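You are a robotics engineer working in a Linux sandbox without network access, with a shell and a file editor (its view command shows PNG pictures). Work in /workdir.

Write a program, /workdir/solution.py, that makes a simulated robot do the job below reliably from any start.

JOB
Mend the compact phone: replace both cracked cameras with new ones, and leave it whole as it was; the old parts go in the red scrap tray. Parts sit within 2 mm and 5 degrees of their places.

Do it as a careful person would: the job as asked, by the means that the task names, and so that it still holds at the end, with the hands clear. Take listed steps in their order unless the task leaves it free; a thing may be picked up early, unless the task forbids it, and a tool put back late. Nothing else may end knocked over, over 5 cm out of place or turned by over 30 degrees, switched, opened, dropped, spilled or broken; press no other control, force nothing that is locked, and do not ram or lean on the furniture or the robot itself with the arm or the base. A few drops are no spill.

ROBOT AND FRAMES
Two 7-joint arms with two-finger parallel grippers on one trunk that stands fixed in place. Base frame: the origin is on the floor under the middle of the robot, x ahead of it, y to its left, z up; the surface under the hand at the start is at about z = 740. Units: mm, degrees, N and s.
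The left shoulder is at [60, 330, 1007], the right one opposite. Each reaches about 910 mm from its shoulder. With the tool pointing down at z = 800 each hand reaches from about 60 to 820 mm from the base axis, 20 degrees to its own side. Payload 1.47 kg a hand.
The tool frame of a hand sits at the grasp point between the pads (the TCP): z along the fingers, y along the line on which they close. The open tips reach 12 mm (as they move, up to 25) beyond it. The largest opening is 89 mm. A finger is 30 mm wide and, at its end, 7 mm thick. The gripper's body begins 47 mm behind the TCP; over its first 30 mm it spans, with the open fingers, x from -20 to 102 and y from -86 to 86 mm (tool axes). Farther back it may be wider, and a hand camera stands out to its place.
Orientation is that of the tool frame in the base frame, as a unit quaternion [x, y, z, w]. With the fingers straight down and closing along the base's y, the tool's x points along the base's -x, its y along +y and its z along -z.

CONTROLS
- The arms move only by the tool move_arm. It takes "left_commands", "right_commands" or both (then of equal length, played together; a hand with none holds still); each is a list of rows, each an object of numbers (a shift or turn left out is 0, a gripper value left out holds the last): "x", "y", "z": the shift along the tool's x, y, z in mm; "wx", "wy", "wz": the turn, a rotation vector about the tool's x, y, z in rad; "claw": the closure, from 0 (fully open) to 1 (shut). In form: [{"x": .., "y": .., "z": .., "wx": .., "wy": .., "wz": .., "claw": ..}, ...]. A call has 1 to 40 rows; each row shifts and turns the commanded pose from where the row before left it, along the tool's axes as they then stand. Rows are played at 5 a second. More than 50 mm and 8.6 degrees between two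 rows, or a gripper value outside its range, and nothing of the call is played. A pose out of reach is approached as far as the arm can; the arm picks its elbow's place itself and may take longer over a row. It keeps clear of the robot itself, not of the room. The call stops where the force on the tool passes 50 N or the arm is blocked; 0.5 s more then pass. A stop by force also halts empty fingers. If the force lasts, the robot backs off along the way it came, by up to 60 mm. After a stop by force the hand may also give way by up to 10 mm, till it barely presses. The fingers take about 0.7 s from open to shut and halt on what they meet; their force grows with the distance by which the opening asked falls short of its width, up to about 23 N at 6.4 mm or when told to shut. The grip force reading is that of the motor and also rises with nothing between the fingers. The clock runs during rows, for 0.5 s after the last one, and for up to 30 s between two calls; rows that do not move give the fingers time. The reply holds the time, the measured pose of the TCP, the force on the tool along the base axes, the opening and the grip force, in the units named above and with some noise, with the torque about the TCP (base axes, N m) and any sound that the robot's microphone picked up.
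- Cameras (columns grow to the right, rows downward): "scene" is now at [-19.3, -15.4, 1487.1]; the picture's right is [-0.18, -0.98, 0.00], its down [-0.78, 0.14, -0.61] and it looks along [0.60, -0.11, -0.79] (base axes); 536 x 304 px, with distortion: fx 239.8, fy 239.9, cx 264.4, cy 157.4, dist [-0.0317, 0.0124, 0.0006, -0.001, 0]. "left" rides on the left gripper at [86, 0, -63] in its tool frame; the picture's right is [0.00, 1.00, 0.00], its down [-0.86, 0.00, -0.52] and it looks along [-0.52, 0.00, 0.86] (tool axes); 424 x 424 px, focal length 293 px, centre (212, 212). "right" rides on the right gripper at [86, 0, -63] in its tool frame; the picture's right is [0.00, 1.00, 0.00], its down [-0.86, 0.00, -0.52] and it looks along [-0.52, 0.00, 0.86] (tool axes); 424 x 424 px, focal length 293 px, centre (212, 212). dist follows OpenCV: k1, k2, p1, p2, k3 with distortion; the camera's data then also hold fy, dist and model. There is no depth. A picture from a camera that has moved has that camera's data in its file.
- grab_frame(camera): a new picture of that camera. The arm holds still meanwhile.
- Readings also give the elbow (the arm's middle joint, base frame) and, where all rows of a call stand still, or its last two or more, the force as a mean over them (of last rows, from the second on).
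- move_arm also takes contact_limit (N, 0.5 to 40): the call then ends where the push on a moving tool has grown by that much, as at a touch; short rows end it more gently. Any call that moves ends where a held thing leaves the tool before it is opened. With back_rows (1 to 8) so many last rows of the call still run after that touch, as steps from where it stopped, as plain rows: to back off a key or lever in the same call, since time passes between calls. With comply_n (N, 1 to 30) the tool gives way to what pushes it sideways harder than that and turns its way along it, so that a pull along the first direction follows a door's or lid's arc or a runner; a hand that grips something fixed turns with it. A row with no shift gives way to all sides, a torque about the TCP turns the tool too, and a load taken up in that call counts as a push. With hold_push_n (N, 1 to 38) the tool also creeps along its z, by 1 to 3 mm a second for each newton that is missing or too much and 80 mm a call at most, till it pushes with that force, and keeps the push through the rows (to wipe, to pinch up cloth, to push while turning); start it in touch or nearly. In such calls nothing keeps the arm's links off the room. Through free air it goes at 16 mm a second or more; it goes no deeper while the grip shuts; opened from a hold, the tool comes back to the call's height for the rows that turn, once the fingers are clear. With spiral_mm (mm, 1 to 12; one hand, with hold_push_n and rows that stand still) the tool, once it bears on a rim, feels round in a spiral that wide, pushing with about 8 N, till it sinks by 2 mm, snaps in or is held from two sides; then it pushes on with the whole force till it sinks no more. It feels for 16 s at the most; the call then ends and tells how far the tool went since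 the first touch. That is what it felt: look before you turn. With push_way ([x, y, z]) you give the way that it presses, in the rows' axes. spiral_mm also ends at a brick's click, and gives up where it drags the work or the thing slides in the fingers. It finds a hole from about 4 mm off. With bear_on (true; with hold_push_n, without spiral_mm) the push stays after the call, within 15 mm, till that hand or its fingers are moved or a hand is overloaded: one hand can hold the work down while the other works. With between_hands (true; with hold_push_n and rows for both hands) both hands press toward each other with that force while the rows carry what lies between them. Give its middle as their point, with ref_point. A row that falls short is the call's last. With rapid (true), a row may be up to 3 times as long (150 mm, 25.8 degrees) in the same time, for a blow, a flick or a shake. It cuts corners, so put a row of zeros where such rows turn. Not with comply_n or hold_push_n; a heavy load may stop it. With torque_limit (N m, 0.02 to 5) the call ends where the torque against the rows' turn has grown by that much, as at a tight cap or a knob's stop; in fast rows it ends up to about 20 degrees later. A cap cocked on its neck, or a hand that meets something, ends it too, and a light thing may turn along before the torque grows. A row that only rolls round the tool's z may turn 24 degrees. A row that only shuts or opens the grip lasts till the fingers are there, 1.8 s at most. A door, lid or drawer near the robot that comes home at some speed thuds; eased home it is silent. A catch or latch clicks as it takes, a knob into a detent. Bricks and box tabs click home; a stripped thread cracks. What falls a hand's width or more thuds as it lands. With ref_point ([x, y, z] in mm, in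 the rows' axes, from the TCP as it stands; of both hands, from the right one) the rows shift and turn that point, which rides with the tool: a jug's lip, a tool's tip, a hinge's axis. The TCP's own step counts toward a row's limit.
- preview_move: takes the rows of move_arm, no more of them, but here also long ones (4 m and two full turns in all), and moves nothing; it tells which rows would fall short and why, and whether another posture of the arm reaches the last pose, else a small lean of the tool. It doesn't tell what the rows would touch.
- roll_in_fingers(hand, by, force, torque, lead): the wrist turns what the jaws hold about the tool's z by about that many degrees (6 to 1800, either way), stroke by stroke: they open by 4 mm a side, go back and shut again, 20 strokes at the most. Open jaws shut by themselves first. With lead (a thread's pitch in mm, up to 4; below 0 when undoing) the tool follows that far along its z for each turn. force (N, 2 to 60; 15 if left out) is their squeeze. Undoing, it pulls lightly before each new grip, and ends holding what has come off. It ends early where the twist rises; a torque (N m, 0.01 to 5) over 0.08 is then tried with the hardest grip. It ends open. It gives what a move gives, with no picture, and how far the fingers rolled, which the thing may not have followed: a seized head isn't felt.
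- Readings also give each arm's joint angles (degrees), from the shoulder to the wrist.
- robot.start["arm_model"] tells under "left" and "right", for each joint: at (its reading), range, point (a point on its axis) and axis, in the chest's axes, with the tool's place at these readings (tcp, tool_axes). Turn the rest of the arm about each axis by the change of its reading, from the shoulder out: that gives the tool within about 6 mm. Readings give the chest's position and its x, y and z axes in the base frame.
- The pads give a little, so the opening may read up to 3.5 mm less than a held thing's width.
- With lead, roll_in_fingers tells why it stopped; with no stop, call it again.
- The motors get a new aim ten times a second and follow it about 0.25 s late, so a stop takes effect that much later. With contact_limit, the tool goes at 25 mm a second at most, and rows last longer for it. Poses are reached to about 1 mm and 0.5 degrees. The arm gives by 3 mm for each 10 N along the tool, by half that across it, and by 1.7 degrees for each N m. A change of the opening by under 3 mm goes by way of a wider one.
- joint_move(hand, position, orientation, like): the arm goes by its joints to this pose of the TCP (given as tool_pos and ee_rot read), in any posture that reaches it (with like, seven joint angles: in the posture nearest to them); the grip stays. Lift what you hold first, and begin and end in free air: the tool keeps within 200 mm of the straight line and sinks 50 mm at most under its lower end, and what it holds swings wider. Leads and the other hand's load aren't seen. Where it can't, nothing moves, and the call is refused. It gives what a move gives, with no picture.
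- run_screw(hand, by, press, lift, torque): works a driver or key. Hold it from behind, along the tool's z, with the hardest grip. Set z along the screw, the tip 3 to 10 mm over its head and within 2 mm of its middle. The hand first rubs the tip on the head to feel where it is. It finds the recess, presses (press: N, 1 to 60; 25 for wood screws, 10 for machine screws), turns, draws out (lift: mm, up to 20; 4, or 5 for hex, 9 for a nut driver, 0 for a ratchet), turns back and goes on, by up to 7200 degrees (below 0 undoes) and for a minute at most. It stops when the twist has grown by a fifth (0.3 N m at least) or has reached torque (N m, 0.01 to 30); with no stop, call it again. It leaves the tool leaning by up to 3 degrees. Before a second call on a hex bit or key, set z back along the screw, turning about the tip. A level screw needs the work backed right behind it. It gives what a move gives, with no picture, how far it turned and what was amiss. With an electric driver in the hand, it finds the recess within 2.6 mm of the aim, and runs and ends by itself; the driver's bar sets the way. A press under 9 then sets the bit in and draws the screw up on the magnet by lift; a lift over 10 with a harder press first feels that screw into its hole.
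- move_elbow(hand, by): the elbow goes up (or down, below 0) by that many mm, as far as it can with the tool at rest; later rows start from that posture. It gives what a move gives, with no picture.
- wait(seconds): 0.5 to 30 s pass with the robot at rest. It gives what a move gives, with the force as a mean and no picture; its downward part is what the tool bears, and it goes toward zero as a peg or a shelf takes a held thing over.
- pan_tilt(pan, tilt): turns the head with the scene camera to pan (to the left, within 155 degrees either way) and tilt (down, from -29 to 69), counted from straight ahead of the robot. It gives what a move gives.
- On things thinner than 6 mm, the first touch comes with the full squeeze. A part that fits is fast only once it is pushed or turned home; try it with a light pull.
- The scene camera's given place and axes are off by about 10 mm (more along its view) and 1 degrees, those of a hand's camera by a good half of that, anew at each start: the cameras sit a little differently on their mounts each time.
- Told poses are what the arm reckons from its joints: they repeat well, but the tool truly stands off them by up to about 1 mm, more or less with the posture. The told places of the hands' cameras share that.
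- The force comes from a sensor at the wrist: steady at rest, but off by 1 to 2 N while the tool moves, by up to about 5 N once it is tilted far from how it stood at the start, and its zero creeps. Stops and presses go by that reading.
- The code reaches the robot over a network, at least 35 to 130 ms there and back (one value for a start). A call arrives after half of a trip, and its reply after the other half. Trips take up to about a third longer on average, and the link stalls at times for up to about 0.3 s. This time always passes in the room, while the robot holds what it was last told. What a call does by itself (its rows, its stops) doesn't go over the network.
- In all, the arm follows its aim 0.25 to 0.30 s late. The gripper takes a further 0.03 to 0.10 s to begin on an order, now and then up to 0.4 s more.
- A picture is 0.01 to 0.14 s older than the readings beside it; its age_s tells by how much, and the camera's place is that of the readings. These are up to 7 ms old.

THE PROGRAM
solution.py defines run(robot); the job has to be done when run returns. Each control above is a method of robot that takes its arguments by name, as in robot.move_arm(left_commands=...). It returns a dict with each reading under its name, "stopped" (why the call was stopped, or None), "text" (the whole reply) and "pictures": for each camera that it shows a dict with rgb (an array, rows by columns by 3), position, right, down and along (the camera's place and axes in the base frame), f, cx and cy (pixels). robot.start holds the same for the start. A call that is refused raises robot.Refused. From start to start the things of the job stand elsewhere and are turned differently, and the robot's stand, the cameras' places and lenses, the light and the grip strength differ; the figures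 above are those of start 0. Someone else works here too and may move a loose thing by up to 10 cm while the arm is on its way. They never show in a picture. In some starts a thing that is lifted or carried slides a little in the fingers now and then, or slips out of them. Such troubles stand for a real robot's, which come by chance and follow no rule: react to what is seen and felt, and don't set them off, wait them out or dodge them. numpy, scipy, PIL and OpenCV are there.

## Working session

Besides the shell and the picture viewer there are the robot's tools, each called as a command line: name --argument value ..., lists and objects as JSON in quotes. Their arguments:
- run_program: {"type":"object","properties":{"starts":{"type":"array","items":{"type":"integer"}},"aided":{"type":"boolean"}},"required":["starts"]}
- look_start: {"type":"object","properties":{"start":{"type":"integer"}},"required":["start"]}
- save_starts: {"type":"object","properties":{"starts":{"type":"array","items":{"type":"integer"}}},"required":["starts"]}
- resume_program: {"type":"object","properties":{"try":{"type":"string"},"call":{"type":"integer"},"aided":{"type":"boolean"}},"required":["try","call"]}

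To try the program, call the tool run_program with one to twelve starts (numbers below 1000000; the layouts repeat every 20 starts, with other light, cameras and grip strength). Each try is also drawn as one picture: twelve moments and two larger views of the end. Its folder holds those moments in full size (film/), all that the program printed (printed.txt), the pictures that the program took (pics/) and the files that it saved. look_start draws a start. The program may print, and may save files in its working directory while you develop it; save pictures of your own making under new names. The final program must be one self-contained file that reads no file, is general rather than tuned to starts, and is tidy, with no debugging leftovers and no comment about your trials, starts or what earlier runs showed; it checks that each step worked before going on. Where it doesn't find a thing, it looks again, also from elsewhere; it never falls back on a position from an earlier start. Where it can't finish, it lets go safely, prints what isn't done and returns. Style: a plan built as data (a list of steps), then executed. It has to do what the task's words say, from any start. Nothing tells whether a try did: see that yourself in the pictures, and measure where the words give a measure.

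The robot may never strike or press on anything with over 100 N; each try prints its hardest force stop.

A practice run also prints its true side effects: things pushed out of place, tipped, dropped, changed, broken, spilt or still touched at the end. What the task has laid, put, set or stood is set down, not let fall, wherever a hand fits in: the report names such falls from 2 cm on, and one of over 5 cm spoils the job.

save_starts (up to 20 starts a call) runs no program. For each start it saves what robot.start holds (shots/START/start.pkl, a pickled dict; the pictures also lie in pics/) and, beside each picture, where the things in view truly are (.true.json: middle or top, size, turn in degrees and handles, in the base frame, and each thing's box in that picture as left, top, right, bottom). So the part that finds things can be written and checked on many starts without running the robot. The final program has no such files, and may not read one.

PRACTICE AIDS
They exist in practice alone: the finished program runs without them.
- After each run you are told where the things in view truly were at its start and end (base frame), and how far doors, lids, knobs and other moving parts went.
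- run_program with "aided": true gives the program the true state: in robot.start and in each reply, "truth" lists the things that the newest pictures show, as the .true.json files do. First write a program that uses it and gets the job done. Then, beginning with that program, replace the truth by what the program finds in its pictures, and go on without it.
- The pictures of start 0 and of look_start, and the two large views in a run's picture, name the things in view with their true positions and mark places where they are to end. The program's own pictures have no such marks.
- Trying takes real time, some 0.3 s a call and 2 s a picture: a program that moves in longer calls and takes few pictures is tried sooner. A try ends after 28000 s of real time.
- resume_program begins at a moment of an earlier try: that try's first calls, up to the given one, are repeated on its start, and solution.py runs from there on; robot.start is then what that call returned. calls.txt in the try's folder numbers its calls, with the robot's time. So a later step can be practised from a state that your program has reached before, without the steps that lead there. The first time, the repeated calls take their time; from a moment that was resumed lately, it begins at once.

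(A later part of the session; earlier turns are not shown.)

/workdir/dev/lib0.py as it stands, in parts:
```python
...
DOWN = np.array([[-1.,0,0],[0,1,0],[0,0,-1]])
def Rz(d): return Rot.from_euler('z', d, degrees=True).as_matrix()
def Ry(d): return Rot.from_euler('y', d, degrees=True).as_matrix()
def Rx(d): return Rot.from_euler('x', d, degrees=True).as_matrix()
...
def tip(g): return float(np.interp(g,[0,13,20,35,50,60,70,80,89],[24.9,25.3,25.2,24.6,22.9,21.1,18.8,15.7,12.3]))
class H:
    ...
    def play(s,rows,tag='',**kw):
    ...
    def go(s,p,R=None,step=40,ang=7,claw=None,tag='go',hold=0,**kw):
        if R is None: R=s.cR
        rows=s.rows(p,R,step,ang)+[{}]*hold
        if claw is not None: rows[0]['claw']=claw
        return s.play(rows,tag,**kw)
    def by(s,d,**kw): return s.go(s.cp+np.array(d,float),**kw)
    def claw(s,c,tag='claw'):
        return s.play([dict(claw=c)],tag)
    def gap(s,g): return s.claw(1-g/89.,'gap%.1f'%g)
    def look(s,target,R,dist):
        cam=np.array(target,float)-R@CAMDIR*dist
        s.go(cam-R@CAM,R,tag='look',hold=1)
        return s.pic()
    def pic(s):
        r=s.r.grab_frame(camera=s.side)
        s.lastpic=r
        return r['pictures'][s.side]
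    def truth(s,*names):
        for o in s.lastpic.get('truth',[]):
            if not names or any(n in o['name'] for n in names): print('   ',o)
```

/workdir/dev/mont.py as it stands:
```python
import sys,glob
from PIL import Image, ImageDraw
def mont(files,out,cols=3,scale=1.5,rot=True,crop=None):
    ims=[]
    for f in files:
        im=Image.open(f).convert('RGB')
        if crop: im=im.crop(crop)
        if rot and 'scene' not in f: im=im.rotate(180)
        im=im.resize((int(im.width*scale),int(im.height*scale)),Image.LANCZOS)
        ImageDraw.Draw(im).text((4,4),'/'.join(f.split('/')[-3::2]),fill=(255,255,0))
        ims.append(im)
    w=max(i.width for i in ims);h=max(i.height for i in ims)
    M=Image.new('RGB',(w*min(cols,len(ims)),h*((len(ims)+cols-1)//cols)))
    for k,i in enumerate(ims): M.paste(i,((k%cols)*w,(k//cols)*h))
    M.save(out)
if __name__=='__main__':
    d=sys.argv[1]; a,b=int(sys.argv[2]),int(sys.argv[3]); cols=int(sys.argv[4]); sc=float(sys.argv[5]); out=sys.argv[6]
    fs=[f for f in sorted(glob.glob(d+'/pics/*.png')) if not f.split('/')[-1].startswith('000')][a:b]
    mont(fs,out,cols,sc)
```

View /workdir/pics/m2.png

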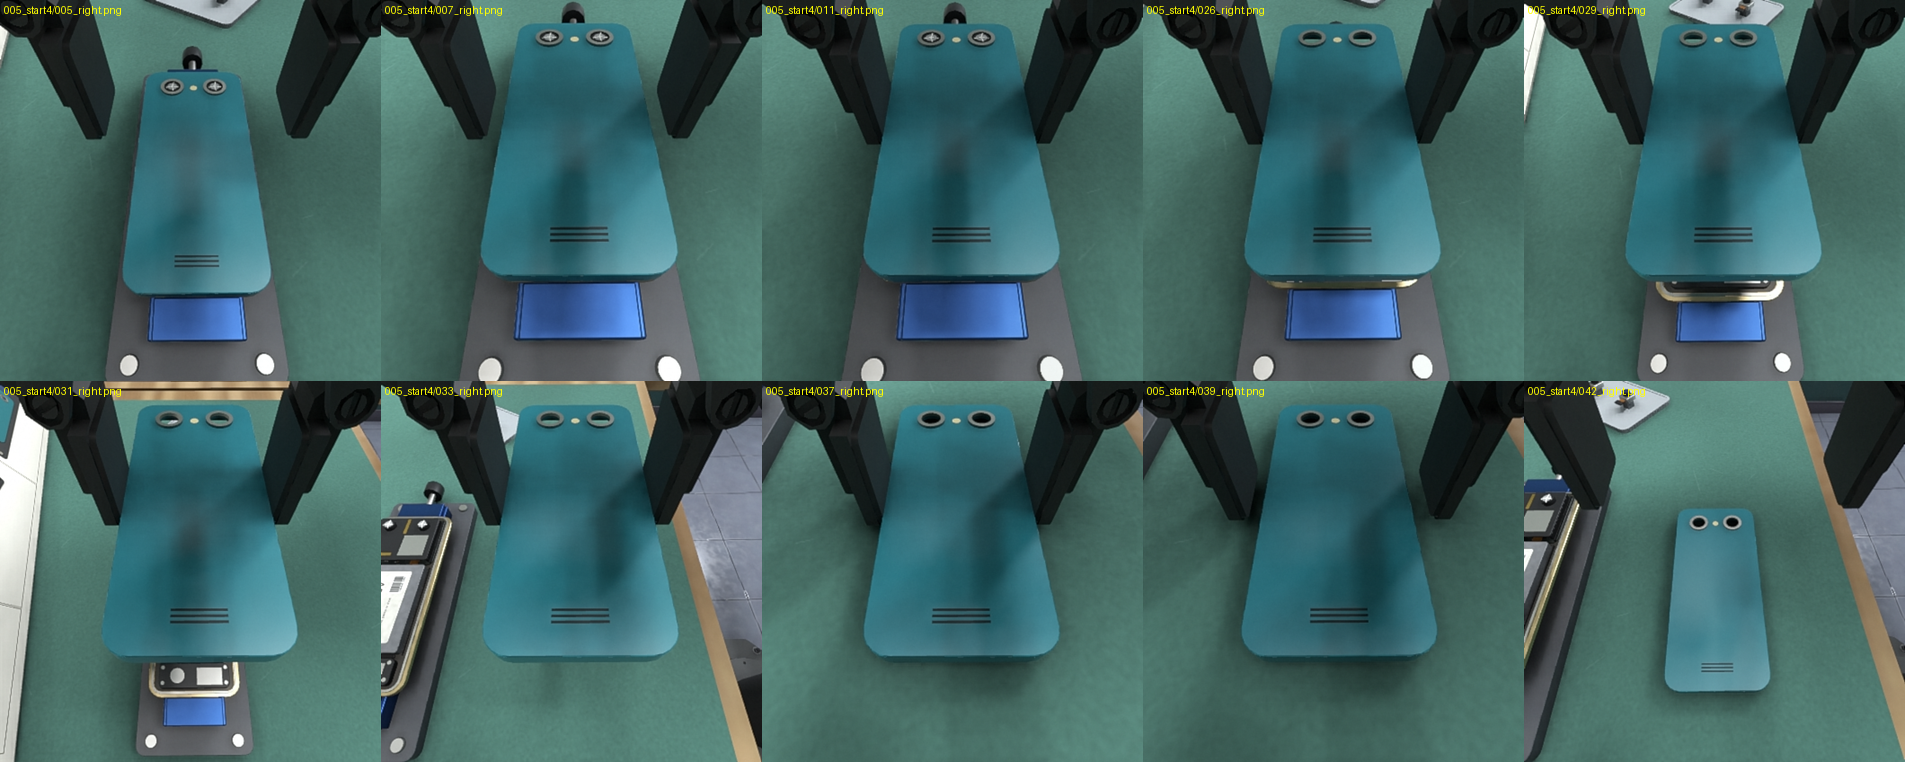

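View /workdir/pics/m3.png

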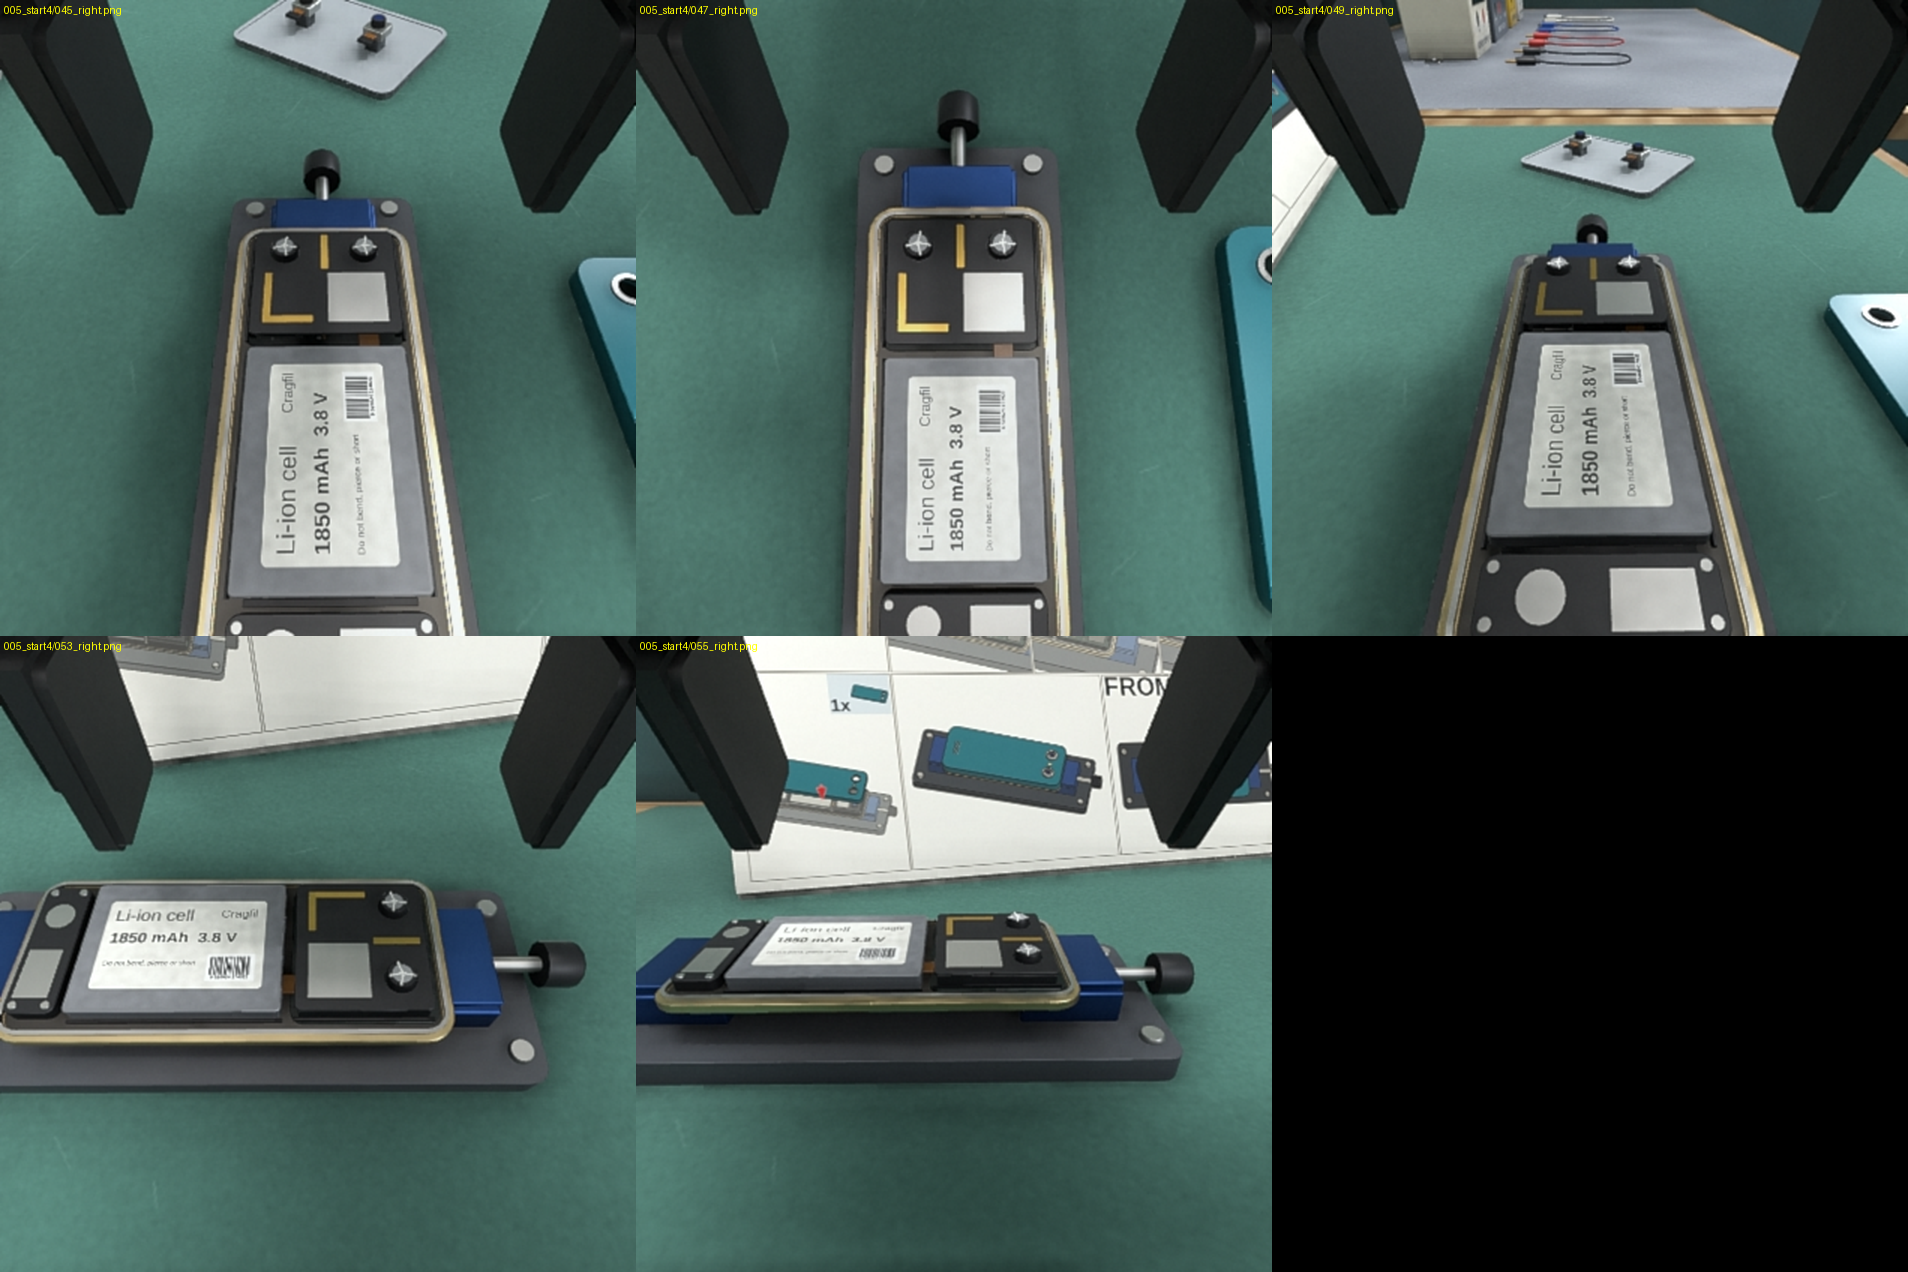

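```bash
cd /workdir; tail -15 runs/005_start4/calls.txt; cat > dev/e4.py <<'EOF'
def run(robot):
    h=H(robot,'right')
    R=Rz(-90)@DOWN
    N=('antenna','cracked','battery')
    h.go([630,-91,850],R,claw=1-52/89,hold=2)
    h.go([630,-91,800],R,step=20,hold=2); h.pic()
    h.by([0,0,-20],step=0.7,contact_limit=2); h.pic()
    h.by([0,0,10]); 
    h.go([630,-91,768.5+tip(46)],R,step=10,hold=2)
    h.claw(1); h.play([{}]*2); h.pic()
    for i in range(6):
        h.by([0,0,1.0],hold=2,tag='pull')
    h.pic()
    h.by([0,0,30],step=10); h.pic(); h.truth(*N)
    h.by([0,0,40],step=20)
    h.go([420,-91,850]); h.pic(); h.truth(*N)
    h.go([420,-91,785],step=20)
    h.by([0,0,-30],step=1.5,contact_limit=3)
    h.pic(); h.truth(*N)
    h.gap(58); h.pic(); h.truth(*N)
    h.by([0,0,80]); h.gap(89); h.pic(); h.truth(*N)
    P=np.array([630,-95,768.])
    h.look(P,R,130); h.truth(*N)
    h.look(P,R@Ry(25),130)
    h.look(P,R@Ry(-20),140)
    h.go([600,-80,860],DOWN)
    h.look(P,DOWN,130)
    h.look(P,Ry(-30)@DOWN,150)
    h.look(P,Ry(-45)@DOWN,190)
    h.go([600,-80,860],DOWN)
    h.go([617,-100,850],R,claw=1-19/89,hold=2)
EOF
cat dev/lib0.py dev/e4.py > solution.py
```

```text
33 38.7 s grab_frame
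34 39.9 s move_arm
35 40.9 s move_arm
36 41.0 s grab_frame
37 42.7 s move_arm
38 42.8 s grab_frame
39 44.2 s move_arm
40 44.3 s grab_frame
41 46.3 s move_arm
42 46.4 s grab_frame
43 49.9 s move_arm
44 51.2 s move_arm
45 51.3 s grab_frame
46 53.2 s move_arm
47 53.3 s grab_frame
```

resume_program --try "runs/005_start4" --call 36 --aided true

```text
start 4: the program ran to its end; ended at 96 s after 45 calls; force stops 0; side effects: none; picture: runs/006_start4/film.png
truly, at the start (base frame, mm): fresh camera middle [599.0, -277.0, 755.0], turned -124.0 degrees; fresh camera middle [640.0, -305.0, 755.0], turned -124.0 degrees; back cover middle [630.0, -50.0, 771.0], turned -90.0 degrees; cracked camera middle [617.0, -97.0, 771.0], turned -90.0 degrees; cracked camera middle [643.0, -97.0, 771.0], turned -90.0 degrees; mend scrap top [680.0, 185.0, 744.0], turned -90.0 degrees; spares board middle [617.0, -295.0, 745.0], turned -124.0 degrees; compact phone leaflet middle [882.0, -130.0, 873.0], turned -78.0 degrees; red scrap tray middle [680.0, 185.0, 750.0], turned -90.0 degrees
truly, at the end (base frame, mm): grey battery middle [630.0, -42.0, 769.0], turned -90.0 degrees; fresh camera middle [599.0, -277.0, 755.0], turned -124.0 degrees; fresh camera middle [640.0, -305.0, 755.0], turned -124.0 degrees; antenna cover middle [420.0, -92.0, 742.0], turned -90.0 degrees; back cover middle [500.0, -50.0, 745.0], turned -90.0 degrees; cracked camera middle [617.0, -97.0, 771.0], turned -90.0 degrees; cracked camera middle [643.0, -97.0, 771.0], turned -90.0 degrees; mend scrap top [680.0, 185.0, 744.0], turned -90.0 degrees; spares board middle [617.0, -295.0, 745.0], turned -124.0 degrees; compact phone leaflet middle [882.0, -130.0, 873.0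], turned -78.0 degrees; red scrap tray middle [680.0, 185.0, 750.0], turned -90.0 degrees; front cover middle [538.0, 460.0, 749.0], turned -90.0 degrees; screen window middle [620.0, 428.0, 752.0], turned -90.0 degrees; fascia parts board middle [610.0, 460.0, 745.0], turned -90.0 degrees; number keypad middle [620.0, 496.0, 754.0], turned -90.0 degrees; call keypad middle [695.0, 418.0, 754.0], turned -90.0 degrees
, 0.07, -0.01] gap 46.0 27.9 stopped in row 16 (right hand): the force on the tool changed by as much as was asked; the ["stopped in row 16 (right hand): the force on the tool changed by as much as was asked; the commanded pose now lies on the row's line, as far along as the tool got"]
    {'name': 'antenna cover', 'centre': [420.0, -92.0, 742.0], 'size': [40.0, 46.0, 5.0], 'yaw': -90.0, 'tilt': 0, 'foot_top_z': [740.0, 745.0]}
r gap58.0 t=73.3 [419.7 -91.1 764.7] [ -0.     0.16 -90.08] F [0.2, -0.3, 0.3] T [0.04, 0.03, -0.01] gap 58.4 0.1  
    {'name': 'antenna cover', 'centre': [420.0, -92.0, 742.0], 'size': [40.0, 46.0, 5.0], 'yaw': -90.0, 'tilt': 0, 'foot_top_z': [740.0, 745.0]}
r go t=74.5 [419.4 -90.8 844.4] [  0.08   0.24 -90.08] F [0.0, 0.2, -0.2] T [-0.02, 0.01, -0.01] gap 58.4 0.0  
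r gap89.0 t=75.7 [420.2 -91.3 844.7] [  0.     0.16 -89.84] F [0.5, -0.3, 0.1] T [0.03, 0.06, -0.01] gap 88.8 0.1  
    {'name': 'antenna cover', 'centre': [420.0, -92.0, 742.0], 'size': [40.0, 46.0, 5.0], 'yaw': -90.0, 'tilt': 0, 'foot_top_z': [740.0, 745.0]}
r look t=77.8 [ 629.4 -113.7  815.8] [  0.     0.16 -89.84] F [0.4, -0.4, 0.3] T [0.05, 0.05, -0.01] gap 88.8 0.0  
    {'name': 'grey battery', 'centre': [630.0, -42.0, 769.0], 'size': [74.0, 46.0, 6.0], 'yaw': -90.0, 'tilt': 0, 'foot_top_z': [766.0, 772.0]}
    {'name': 'cracked camera', 'centre': [617.0, -97.0, 771.0], 'size': [22.0, 13.0, 9.0], 'yaw': -90.0, 'tilt': 0, 'foot_top_z': [766.0, 775.0]}
    {'name': 'cracked camera', 'centre': [643.0, -97.0, 771.0], 'size': [22.0, 13.0, 9.0], 'yaw': -90.0, 'tilt': 0, 'foot_top_z': [766.0, 775.0]}
r look t=79.5 [ 629.7 -132.1  804.3] [ -0.01  25.24 -89.67] F [0.1, 0.0, -0.4] T [0.0, 0.01, 0.01] gap 88.8 0.1  
r look t=81.9 [629.6 -87.6 826.6] [ -0.01 -20.03 -89.92] F [0.4, -0.6, 0.3] T [0.09, 0.03, -0.04] gap 88.8 0.0  
r go t=85.4 [599.4 -78.8 860.7] [0.   0.11 0.34] F [0.3, -0.2, 0.1] T [0.02, 0.04, 0.0] gap 88.8 0.1  
r look t=86.7 [648.4 -94.4 815.7] [-0.11  0.23  0.23] F [0.5, -0.1, -0.5] T [0.0, 0.05, -0.01] gap 88.8 0.1  
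r look t=88.6 [604.7 -94.2 828.9] [  0.13 -30.02  -0.03] F [0.0, 0.1, 0.2] T [-0.02, -0.03, 0.01] gap 88.8 0.1  
r look t=90.1 [550.6 -95.2 829.4] [ -0.49 -45.03   0.57] F [0.4, -0.4, -0.1] T [0.04, -0.03, 0.05] gap 88.8 0.0  
r go t=92.4 [599.9 -79.4 860.1] [ 0.23 -0.23  0.23] F [0.6, -0.3, 0.0] T [0.05, 0.08, 0.0] gap 88.8 0.1  
r go t=96.0 [617.  -99.9 849.7] [ -0.08   0.08 -89.84] F [0.1, -0.2, 0.0] T [0.03, 0.01, 0.0] gap 18.4 0.0
```

```bash
cd /workdir; cut -c1-200 runs/006_start4/printed.txt | awk '!/^    /||!s[$0]++' | head -32; ls runs/006_start4/pics/*.png | wc -l; tail -3 runs/006_start4/calls.txt; python3 dev/mont.py runs/006_start4 0 10 5 0.9 pics/m2.png;  python3 dev/mont.py runs/006_start4 -6 100 3 1.5 pics/m3.png
```

```text
r go t=42.9 [630.6 -90.7 849.8] [  0.     0.   -90.08] F [0.2, -0.2, -0.3] T [0.03, 0.03, -0.01] gap 52.0 0.0  
r go t=44.5 [630.4 -90.7 800.3] [  0.     0.   -90.08] F [0.2, 0.0, 0.5] T [-0.01, 0.02, 0.0] gap 52.0 0.0  
r go t=48.7 [630.9 -90.9 789.8] [ -0.16  -0.   -90.08] F [0.1, -0.2, 0.8] T [0.01, 0.03, -0.01] gap 52.0 0.0 stopped in row 18 (right hand): the force on the tool changed by as much as was asked; the 
r go t=49.8 [630.7 -90.2 799.9] [  0.     0.   -90.08] F [0.1, -0.2, 0.1] T [0.02, 0.01, -0.01] gap 52.0 0.1  
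r go t=51.0 [629.9 -90.3 792. ] [  0.     0.   -90.08] F [0.3, -0.3, 0.3] T [0.05, 0.04, 0.0] gap 52.0 0.0  
r claw t=52.6 [629.8 -90.3 792.1] [ -0.     0.16 -90.08] F [0.1, -0.4, 0.1] T [0.06, 0.01, -0.01] gap 46.0 27.5  
r  t=53.6 [629.8 -90.3 792.1] [ -0.     0.16 -90.08] F [0.1, -0.5, 0.0] T [0.06, 0.02, -0.01] gap 46.0 27.2  
r pull t=55.8 [630.6 -90.  795.2] [ -0.     0.16 -90.08] F [-0.1, -0.2, 0.0] T [0.02, 0.01, -0.01] gap 46.0 28.0  ['heard: pop']
r pull t=57.8 [629.8 -90.5 794.1] [ -0.     0.16 -90.08] F [0.1, 0.0, 0.0] T [-0.01, 0.01, -0.01] gap 46.0 27.8  
r pull t=59.0 [629.8 -90.6 795. ] [ -0.     0.16 -90.08] F [0.1, 0.0, -0.1] T [-0.01, 0.0, -0.01] gap 46.0 28.3  
r pull t=60.2 [629.8 -90.4 796.1] [ -0.     0.16 -90.08] F [0.2, -0.2, -0.3] T [0.02, 0.03, -0.01] gap 46.0 27.9  
r pull t=61.5 [629.9 -90.5 797.1] [ -0.     0.16 -90.08] F [0.3, -0.5, -0.4] T [0.06, 0.05, -0.01] gap 46.0 28.3  
r pull t=62.7 [629.7 -90.3 798.1] [ -0.     0.16 -90.08] F [0.4, -0.1, -0.3] T [0.01, 0.06, -0.01] gap 46.0 27.8  
r go t=64.0 [629.4 -90.  827.9] [ -0.     0.16 -90.08] F [0.1, -0.3, -0.4] T [0.03, 0.0, -0.01] gap 46.0 27.8  
    {'name': 'grey battery', 'centre': [630.0, -42.0, 769.0], 'size': [74.0, 46.0, 6.0], 'yaw': -90.0, 'tilt': 0, 'foot_top_z': [766.0, 772.0]}
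    {'name': 'antenna cover', 'centre': [630.0, -91.0, 806.0], 'size': [40.0, 46.0, 5.0], 'yaw': -90.0, 'tilt': 0, 'foot_top_z': [803.0, 808.0]}
    {'name': 'cracked camera', 'centre': [617.0, -97.0, 771.0], 'size': [22.0, 13.0, 9.0], 'yaw': -90.0, 'tilt': 0, 'foot_top_z': [766.0, 775.0]}
    {'name': 'cracked camera', 'centre': [643.0, -97.0, 771.0], 'size': [22.0, 13.0, 9.0], 'yaw': -90.0, 'tilt': 0, 'foot_top_z': [766.0, 775.0]}
r go t=65.2 [629.7 -91.1 867.7] [ -0.16  -0.   -90.08] F [0.4, 0.1, 0.2] T [-0.03, 0.06, 0.0] gap 46.0 27.8  
r go t=67.0 [419.2 -91.2 849.8] [ -0.     0.16 -90.08] F [0.4, 0.0, 0.1] T [0.01, 0.06, 0.0] gap 46.0 27.6  
    {'name': 'antenna cover', 'centre': [419.0, -92.0, 827.0], 'size': [40.0, 46.0, 5.0], 'yaw': -90.0, 'tilt': 0, 'foot_top_z': [825.0, 830.0]}
r go t=68.5 [419.7 -91.4 784.4] [ -0.16  -0.   -90.08] F [0.4, -0.3, -0.1] T [0.04, 0.05, 0.0] gap 46.0 27.8  
r go t=72.2 [419.8 -91.  764.7] [ -0.     0.16 -90.08] F [0.7, -0.5, 0.8] T [0.06, 0.07, -0.01] gap 46.0 27.9 stopped in row 16 (right hand): the force on the tool changed by as much as was asked; the
    {'name': 'antenna cover', 'centre': [420.0, -92.0, 742.0], 'size': [40.0, 46.0, 5.0], 'yaw': -90.0, 'tilt': 0, 'foot_top_z': [740.0, 745.0]}
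r gap58.0 t=73.3 [419.7 -91.1 764.7] [ -0.     0.16 -90.08] F [0.2, -0.3, 0.3] T [0.04, 0.03, -0.01] gap 58.4 0.1  
r go t=74.5 [419.4 -90.8 844.4] [  0.08   0.24 -90.08] F [0.0, 0.2, -0.2] T [-0.02, 0.01, -0.01] gap 58.4 0.0  
r gap89.0 t=75.7 [420.2 -91.3 844.7] [  0.     0.16 -89.84] F [0.5, -0.3, 0.1] T [0.03, 0.06, -0.01] gap 88.8 0.1  
r look t=77.8 [ 629.4 -113.7  815.8] [  0.     0.16 -89.84] F [0.4, -0.4, 0.3] T [0.05, 0.05, -0.01] gap 88.8 0.0  
r look t=79.5 [ 629.7 -132.1  804.3] [ -0.01  25.24 -89.67] F [0.1, 0.0, -0.4] T [0.0, 0.01, 0.01] gap 88.8 0.1  
r look t=81.9 [629.6 -87.6 826.6] [ -0.01 -20.03 -89.92] F [0.4, -0.6, 0.3] T [0.09, 0.03, -0.04] gap 88.8 0.0  
r go t=85.4 [599.4 -78.8 860.7] [0.   0.11 0.34] F [0.3, -0.2, 0.1] T [0.02, 0.04, 0.0] gap 88.8 0.1  
r look t=86.7 [648.4 -94.4 815.7] [-0.11  0.23  0.23] F [0.5, -0.1, -0.5] T [0.0, 0.05, -0.01] gap 88.8 0.1  
16
79 90.2 s grab_frame
80 92.4 s move_arm
81 96.0 s move_arm
```

View /workdir/pics/m2.png

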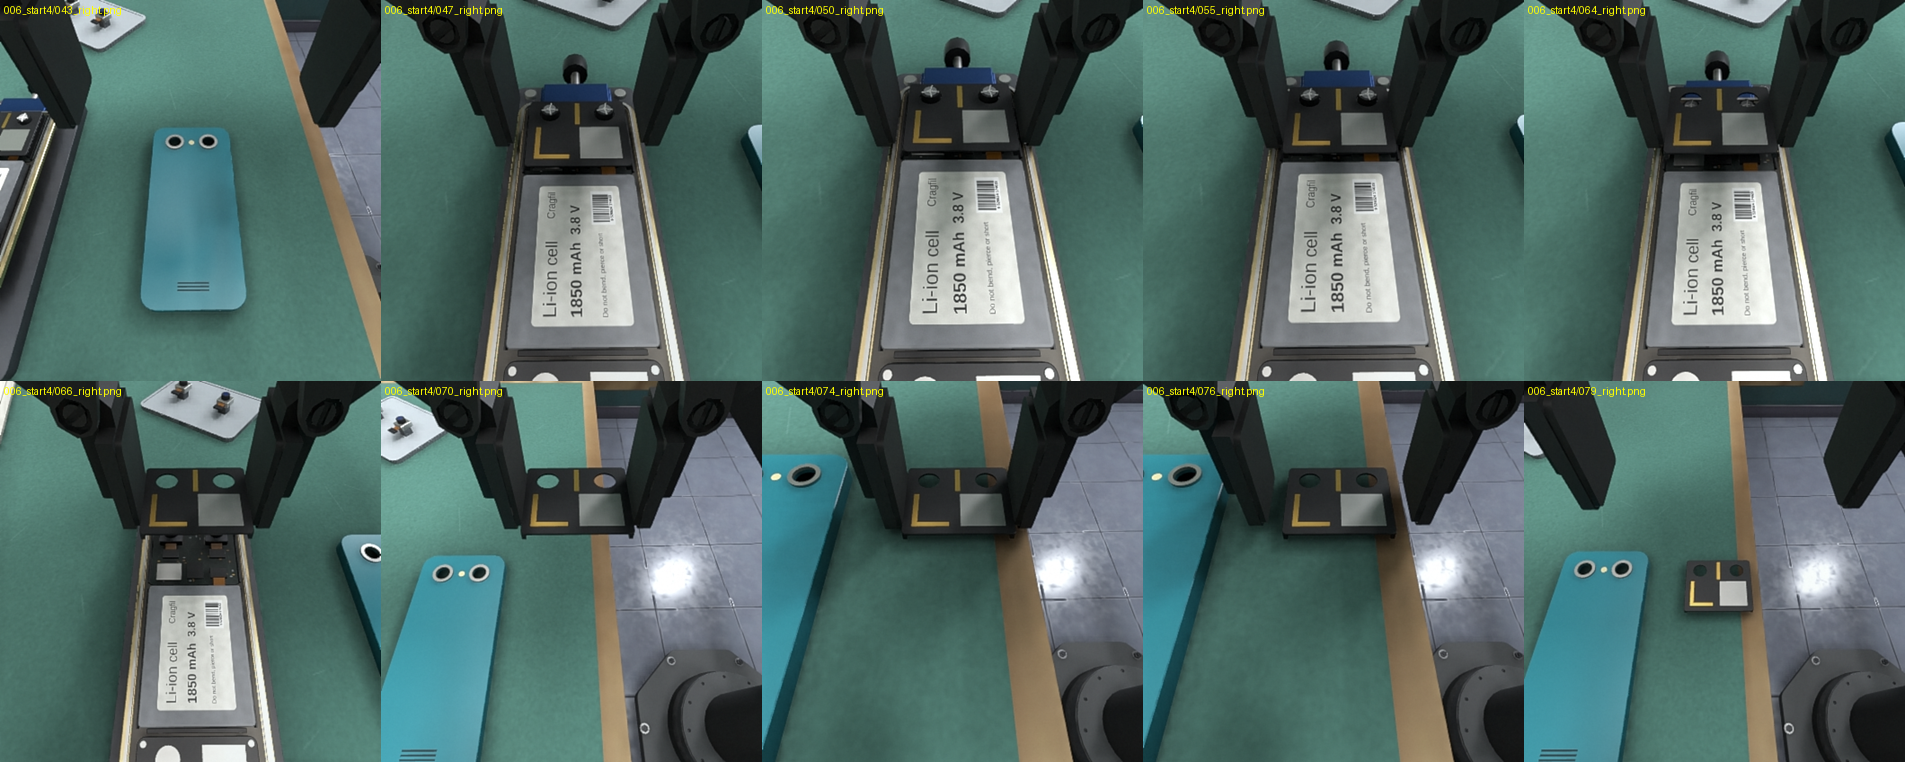

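View /workdir/pics/m3.png

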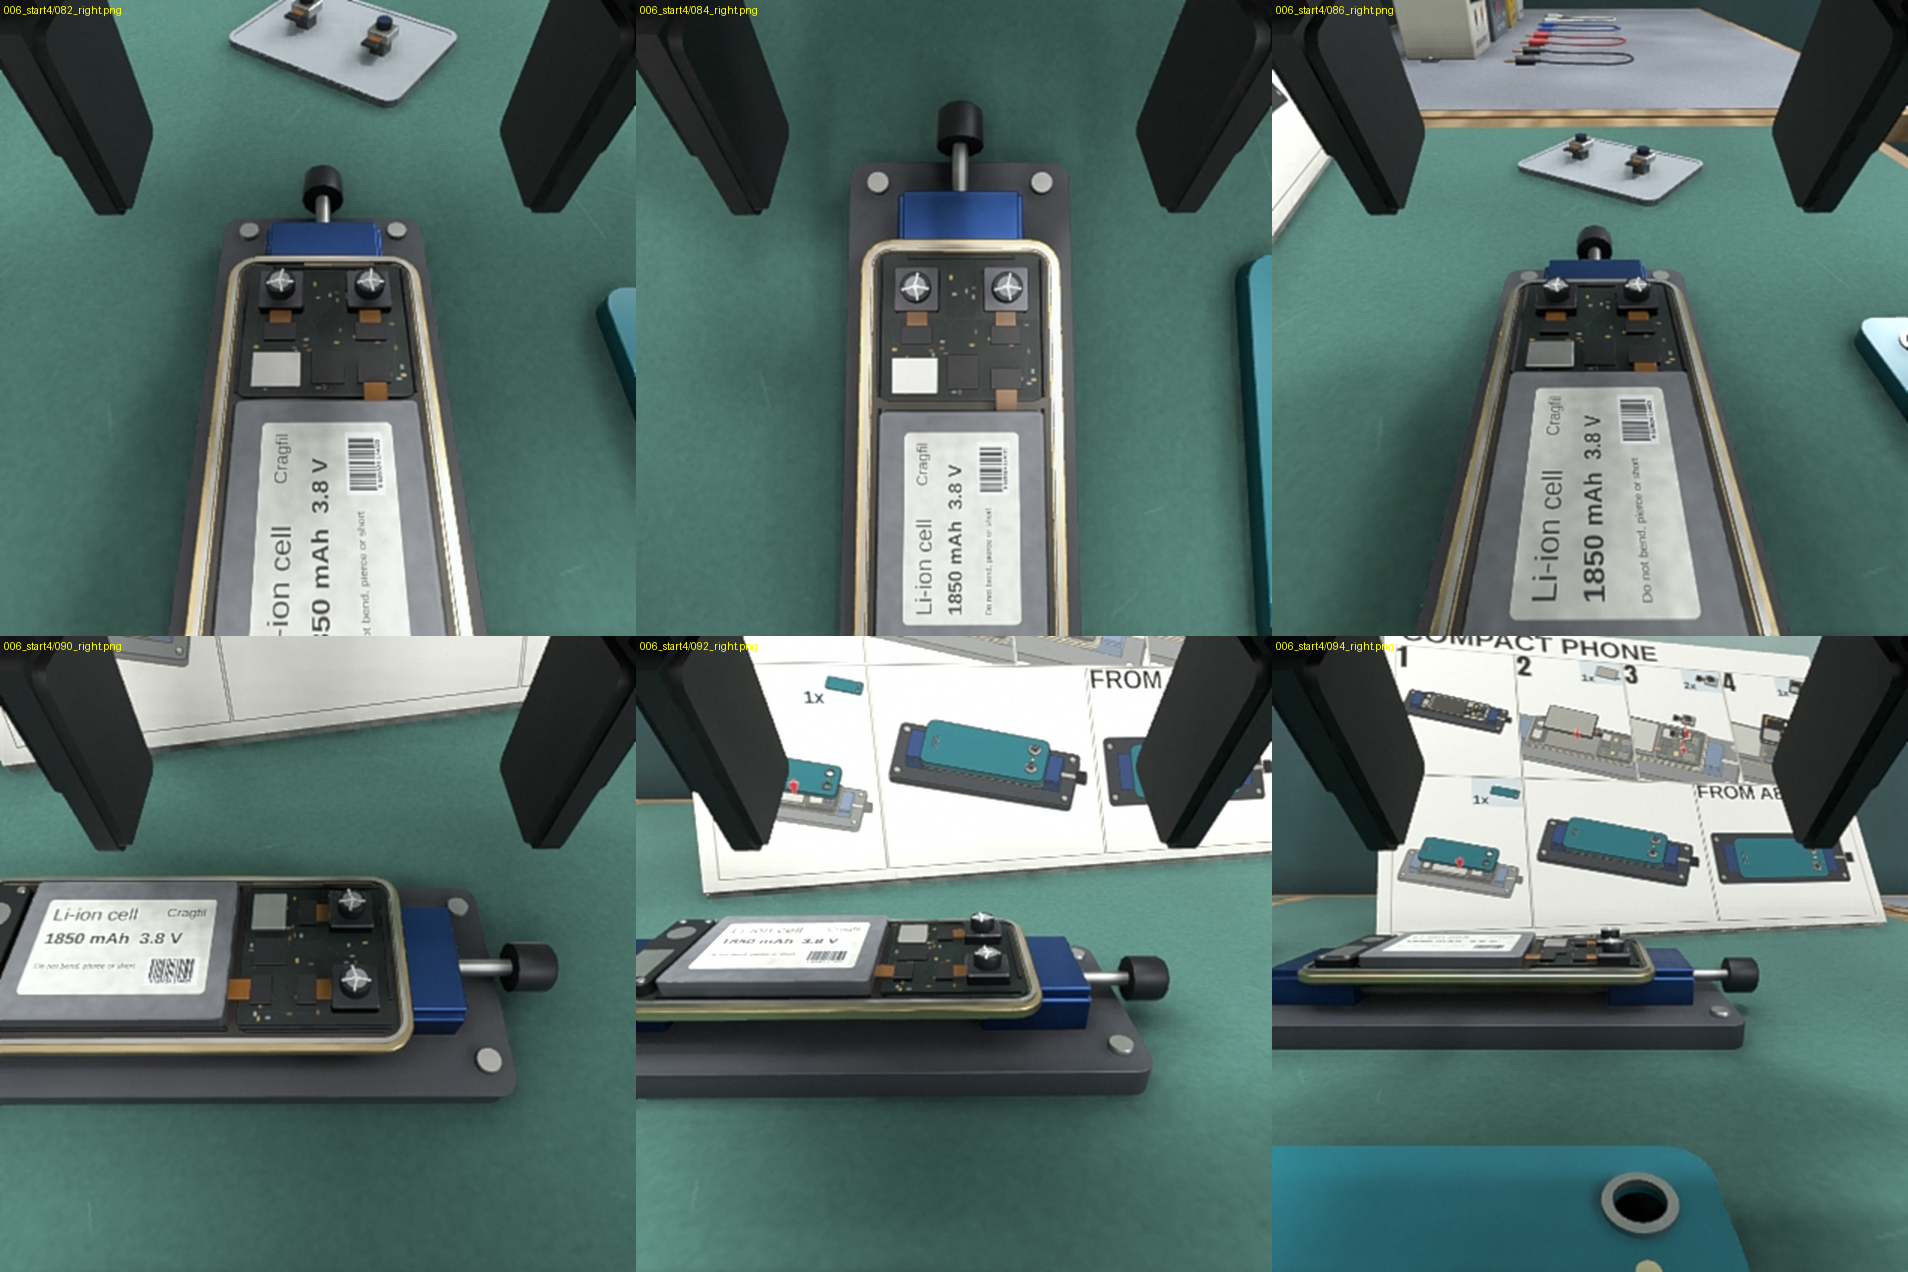

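```bash
cd /workdir; cat > dev/e5.py <<'EOF'
def run(robot):
    h=H(robot,'right')
    R=Rz(-90)@DOWN
    N=('antenna','camera')
    for k,x in enumerate((617,643)):
        h.go([x,-101.5,850],R,claw=1-19/89,hold=2)
        h.go([x,-101.5,803],R,step=20,hold=2); h.pic()
        h.by([0,0,-20],step=0.7,contact_limit=2); h.pic()
        h.by([0,0,8]); 
        h.go([x,-101.5,768.3+tip(13)],R,step=10,hold=2)
        h.claw(1); h.play([{}]*2); h.pic()
        for i in range(3):
            h.by([0,0,1.0],hold=2,tag='pull')
        h.by([0,0,30],step=10); h.pic(); h.truth('cracked')
        RT=Rx(20)@R
        h.go([660,100,830],RT)
        h.go([660+k*25,160,800],RT); h.pic()
        h.by([0,0,-40],step=1.5,contact_limit=3); h.pic(); h.truth('cracked')
        h.gap(25); h.pic(); h.truth('cracked')
        h.by([0,0,50]); h.pic(); h.truth('cracked')
    h.go([630,-60,860],R,claw=0)
    P=np.array([630,-95,768.])
    h.look(P,R,130); h.truth(*N)
    h.look(P,R@Ry(25),130)
    h.go([600,-80,860],DOWN)
    h.look(P,Ry(-30)@DOWN,150)
    h.go([600,-80,860],DOWN)
    c=np.array([599,-277,755.])+Rz(-124)@[4.5,0,0]
    R2=Rz(-124)@DOWN
    h.go([c[0],c[1],850],R2,claw=1-25/89,hold=2)
    h.go([c[0],c[1],800],R2,hold=2); h.pic()
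    h.go([c[0],c[1],753.3+tip(13)],R2,step=10,hold=2); h.pic()
    h.claw(1); h.play([{}]*2); h.pic()
    h.by([0,0,40],step=10); h.pic(); h.truth('fresh')
    h.go([617,-101.5,830],R); 
    h.go([617,-101.5,803],R,hold=2); h.pic(); h.truth('fresh')
EOF
cat dev/lib0.py dev/e5.py > solution.py
```

```text
(no output)
```

resume_program --try "runs/006_start4" --call 81 --aided true

```text
start 4: the program ran to its end; ended at 181 s after 70 calls; force stops 0; side effects: mend camera0 is still touched; picture: runs/007_start4/film.png
truly, at the start (base frame, mm): fresh camera middle [599.0, -277.0, 755.0], turned -124.0 degrees; fresh camera middle [640.0, -305.0, 755.0], turned -124.0 degrees; back cover middle [630.0, -50.0, 771.0], turned -90.0 degrees; cracked camera middle [617.0, -97.0, 771.0], turned -90.0 degrees; cracked camera middle [643.0, -97.0, 771.0], turned -90.0 degrees; mend scrap top [680.0, 185.0, 744.0], turned -90.0 degrees; spares board middle [617.0, -295.0, 745.0], turned -124.0 degrees; compact phone leaflet middle [882.0, -130.0, 873.0], turned -78.0 degrees; red scrap tray middle [680.0, 185.0, 750.0], turned -90.0 degrees
truly, at the end (base frame, mm): grey battery middle [630.0, -42.0, 769.0], turned -90.0 degrees; fresh camera middle [617.0, -97.0, 780.0], turned -91.0 degrees; antenna cover middle [420.0, -92.0, 742.0], turned -90.0 degrees; back cover middle [500.0, -50.0, 745.0], turned -90.0 degrees; mend scrap top [680.0, 183.0, 744.0], turned -90.0 degrees; spares board middle [617.0, -295.0, 745.0], turned -124.0 degrees; compact phone leaflet middle [882.0, -130.0, 873.0], turned -78.0 degrees; red scrap tray middle [680.0, 183.0, 750.0], turned -90.0 degrees; front cover middle [538.0, 460.0, 749.0], turned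 -90.0 degrees; screen window middle [620.0, 428.0, 752.0], turned -90.0 degrees; fascia parts board middle [610.0, 460.0, 745.0], turned -90.0 degrees; number keypad middle [620.0, 496.0, 754.0], turned -90.0 degrees; call keypad middle [695.0, 418.0, 754.0], turned -90.0 degrees; small screen middle [695.0, 488.0, 753.0], turned -90.0 degrees
'foot_top_z': [744.0, 753.0]}
    {'name': 'cracked camera', 'centre': [675.0, 151.0, 748.0], 'size': [22.0, 13.0, 9.0], 'yaw': -91.0, 'tilt': 0, 'foot_top_z': [744.0, 753.0]}
r go t=155.6 [630.  -58.4 859.6] [ -0.16   0.   -89.92] F [0.5, -0.5, 0.2] T [0.07, 0.05, 0.0] gap 88.8 0.1  
r look t=156.8 [ 629.5 -112.6  816.8] [ -0.16   0.   -89.92] F [0.4, -0.4, 0.1] T [0.05, 0.04, 0.01] gap 88.8 0.1  
    {'name': 'fresh camera', 'centre': [599.0, -277.0, 755.0], 'size': [22.0, 13.0, 9.0], 'yaw': -124.0, 'tilt': 0, 'foot_top_z': [751.0, 760.0]}
    {'name': 'fresh camera', 'centre': [640.0, -305.0, 755.0], 'size': [22.0, 13.0, 9.0], 'yaw': -124.0, 'tilt': 0, 'foot_top_z': [751.0, 760.0]}
r look t=159.3 [ 630.  -132.2  803.8] [  0.19  24.83 -89.87] F [0.3, -0.4, 0.4] T [0.0, 0.04, 0.04] gap 88.8 0.1  
r go t=162.8 [600.2 -80.8 860.3] [0. 0. 0.] F [0.9, -0.7, -0.3] T [0.06, 0.12, 0.0] gap 88.8 0.1  
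r look t=164.7 [604.6 -95.2 829. ] [  0.26 -30.02  -0.07] F [0.5, -0.6, 0.0] T [0.06, 0.02, 0.06] gap 88.8 0.1  
r go t=166.4 [599.6 -79.2 860.4] [-0.11 -0.11  0.  ] F [-0.2, 0.1, 0.5] T [-0.02, -0.04, 0.01] gap 88.8 0.0  
r go t=171.0 [ 596.3 -281.1  849.4] [   0.01    0.26 -123.95] F [0.3, -0.1, 0.4] T [0.01, 0.03, 0.0] gap 24.8 0.1  
r go t=172.5 [ 596.5 -280.5  799.1] [   0.01    0.26 -123.95] F [0.2, -0.4, 0.2] T [0.05, 0.01, 0.0] gap 24.8 0.0  
r go t=174.2 [ 596.7 -280.4  778.1] [   0.01    0.26 -123.95] F [-0.1, -0.5, -0.1] T [0.07, -0.03, 0.0] gap 24.8 0.1  
r claw t=175.3 [ 596.6 -280.4  778. ] [   0.01    0.26 -123.95] F [0.0, -0.4, 0.0] T [0.05, -0.01, 0.0] gap 13.2 28.0  
r  t=176.4 [ 596.6 -280.4  778. ] [   0.01    0.26 -123.95] F [-0.1, -0.5, 0.0] T [0.07, -0.04, 0.0] gap 13.2 28.1  
r go t=177.9 [ 596.5 -281.   818.2] [   0.01    0.26 -123.95] F [0.2, -0.3, 0.0] T [0.03, 0.01, 0.0] gap 13.2 27.7  
    {'name': 'fresh camera', 'centre': [599.0, -278.0, 796.0], 'size': [22.0, 13.0, 9.0], 'yaw': -124.0, 'tilt': 1, 'foot_top_z': [792.0, 801.0]}
    {'name': 'fresh camera', 'centre': [640.0, -305.0, 755.0], 'size': [22.0, 13.0, 9.0], 'yaw': -124.0, 'tilt': 0, 'foot_top_z': [751.0, 760.0]}
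r go t=179.7 [ 617.5 -101.5  829.7] [  0.     0.   -90.32] F [0.3, -0.3, 0.4] T [0.05, 0.01, 0.02] gap 13.2 27.9  
r go t=180.9 [ 617.3 -101.7  802.3] [  0.08   0.08 -90.16] F [0.2, -0.7, 0.3] T [0.1, 0.01, 0.0] gap 13.2 27.5  
    {'name': 'fresh camera', 'centre': [617.0, -97.0, 780.0], 'size': [22.0, 13.0, 9.0], 'yaw': -91.0, 'tilt': 1, 'foot_top_z': [776.0, 785.0]}
```

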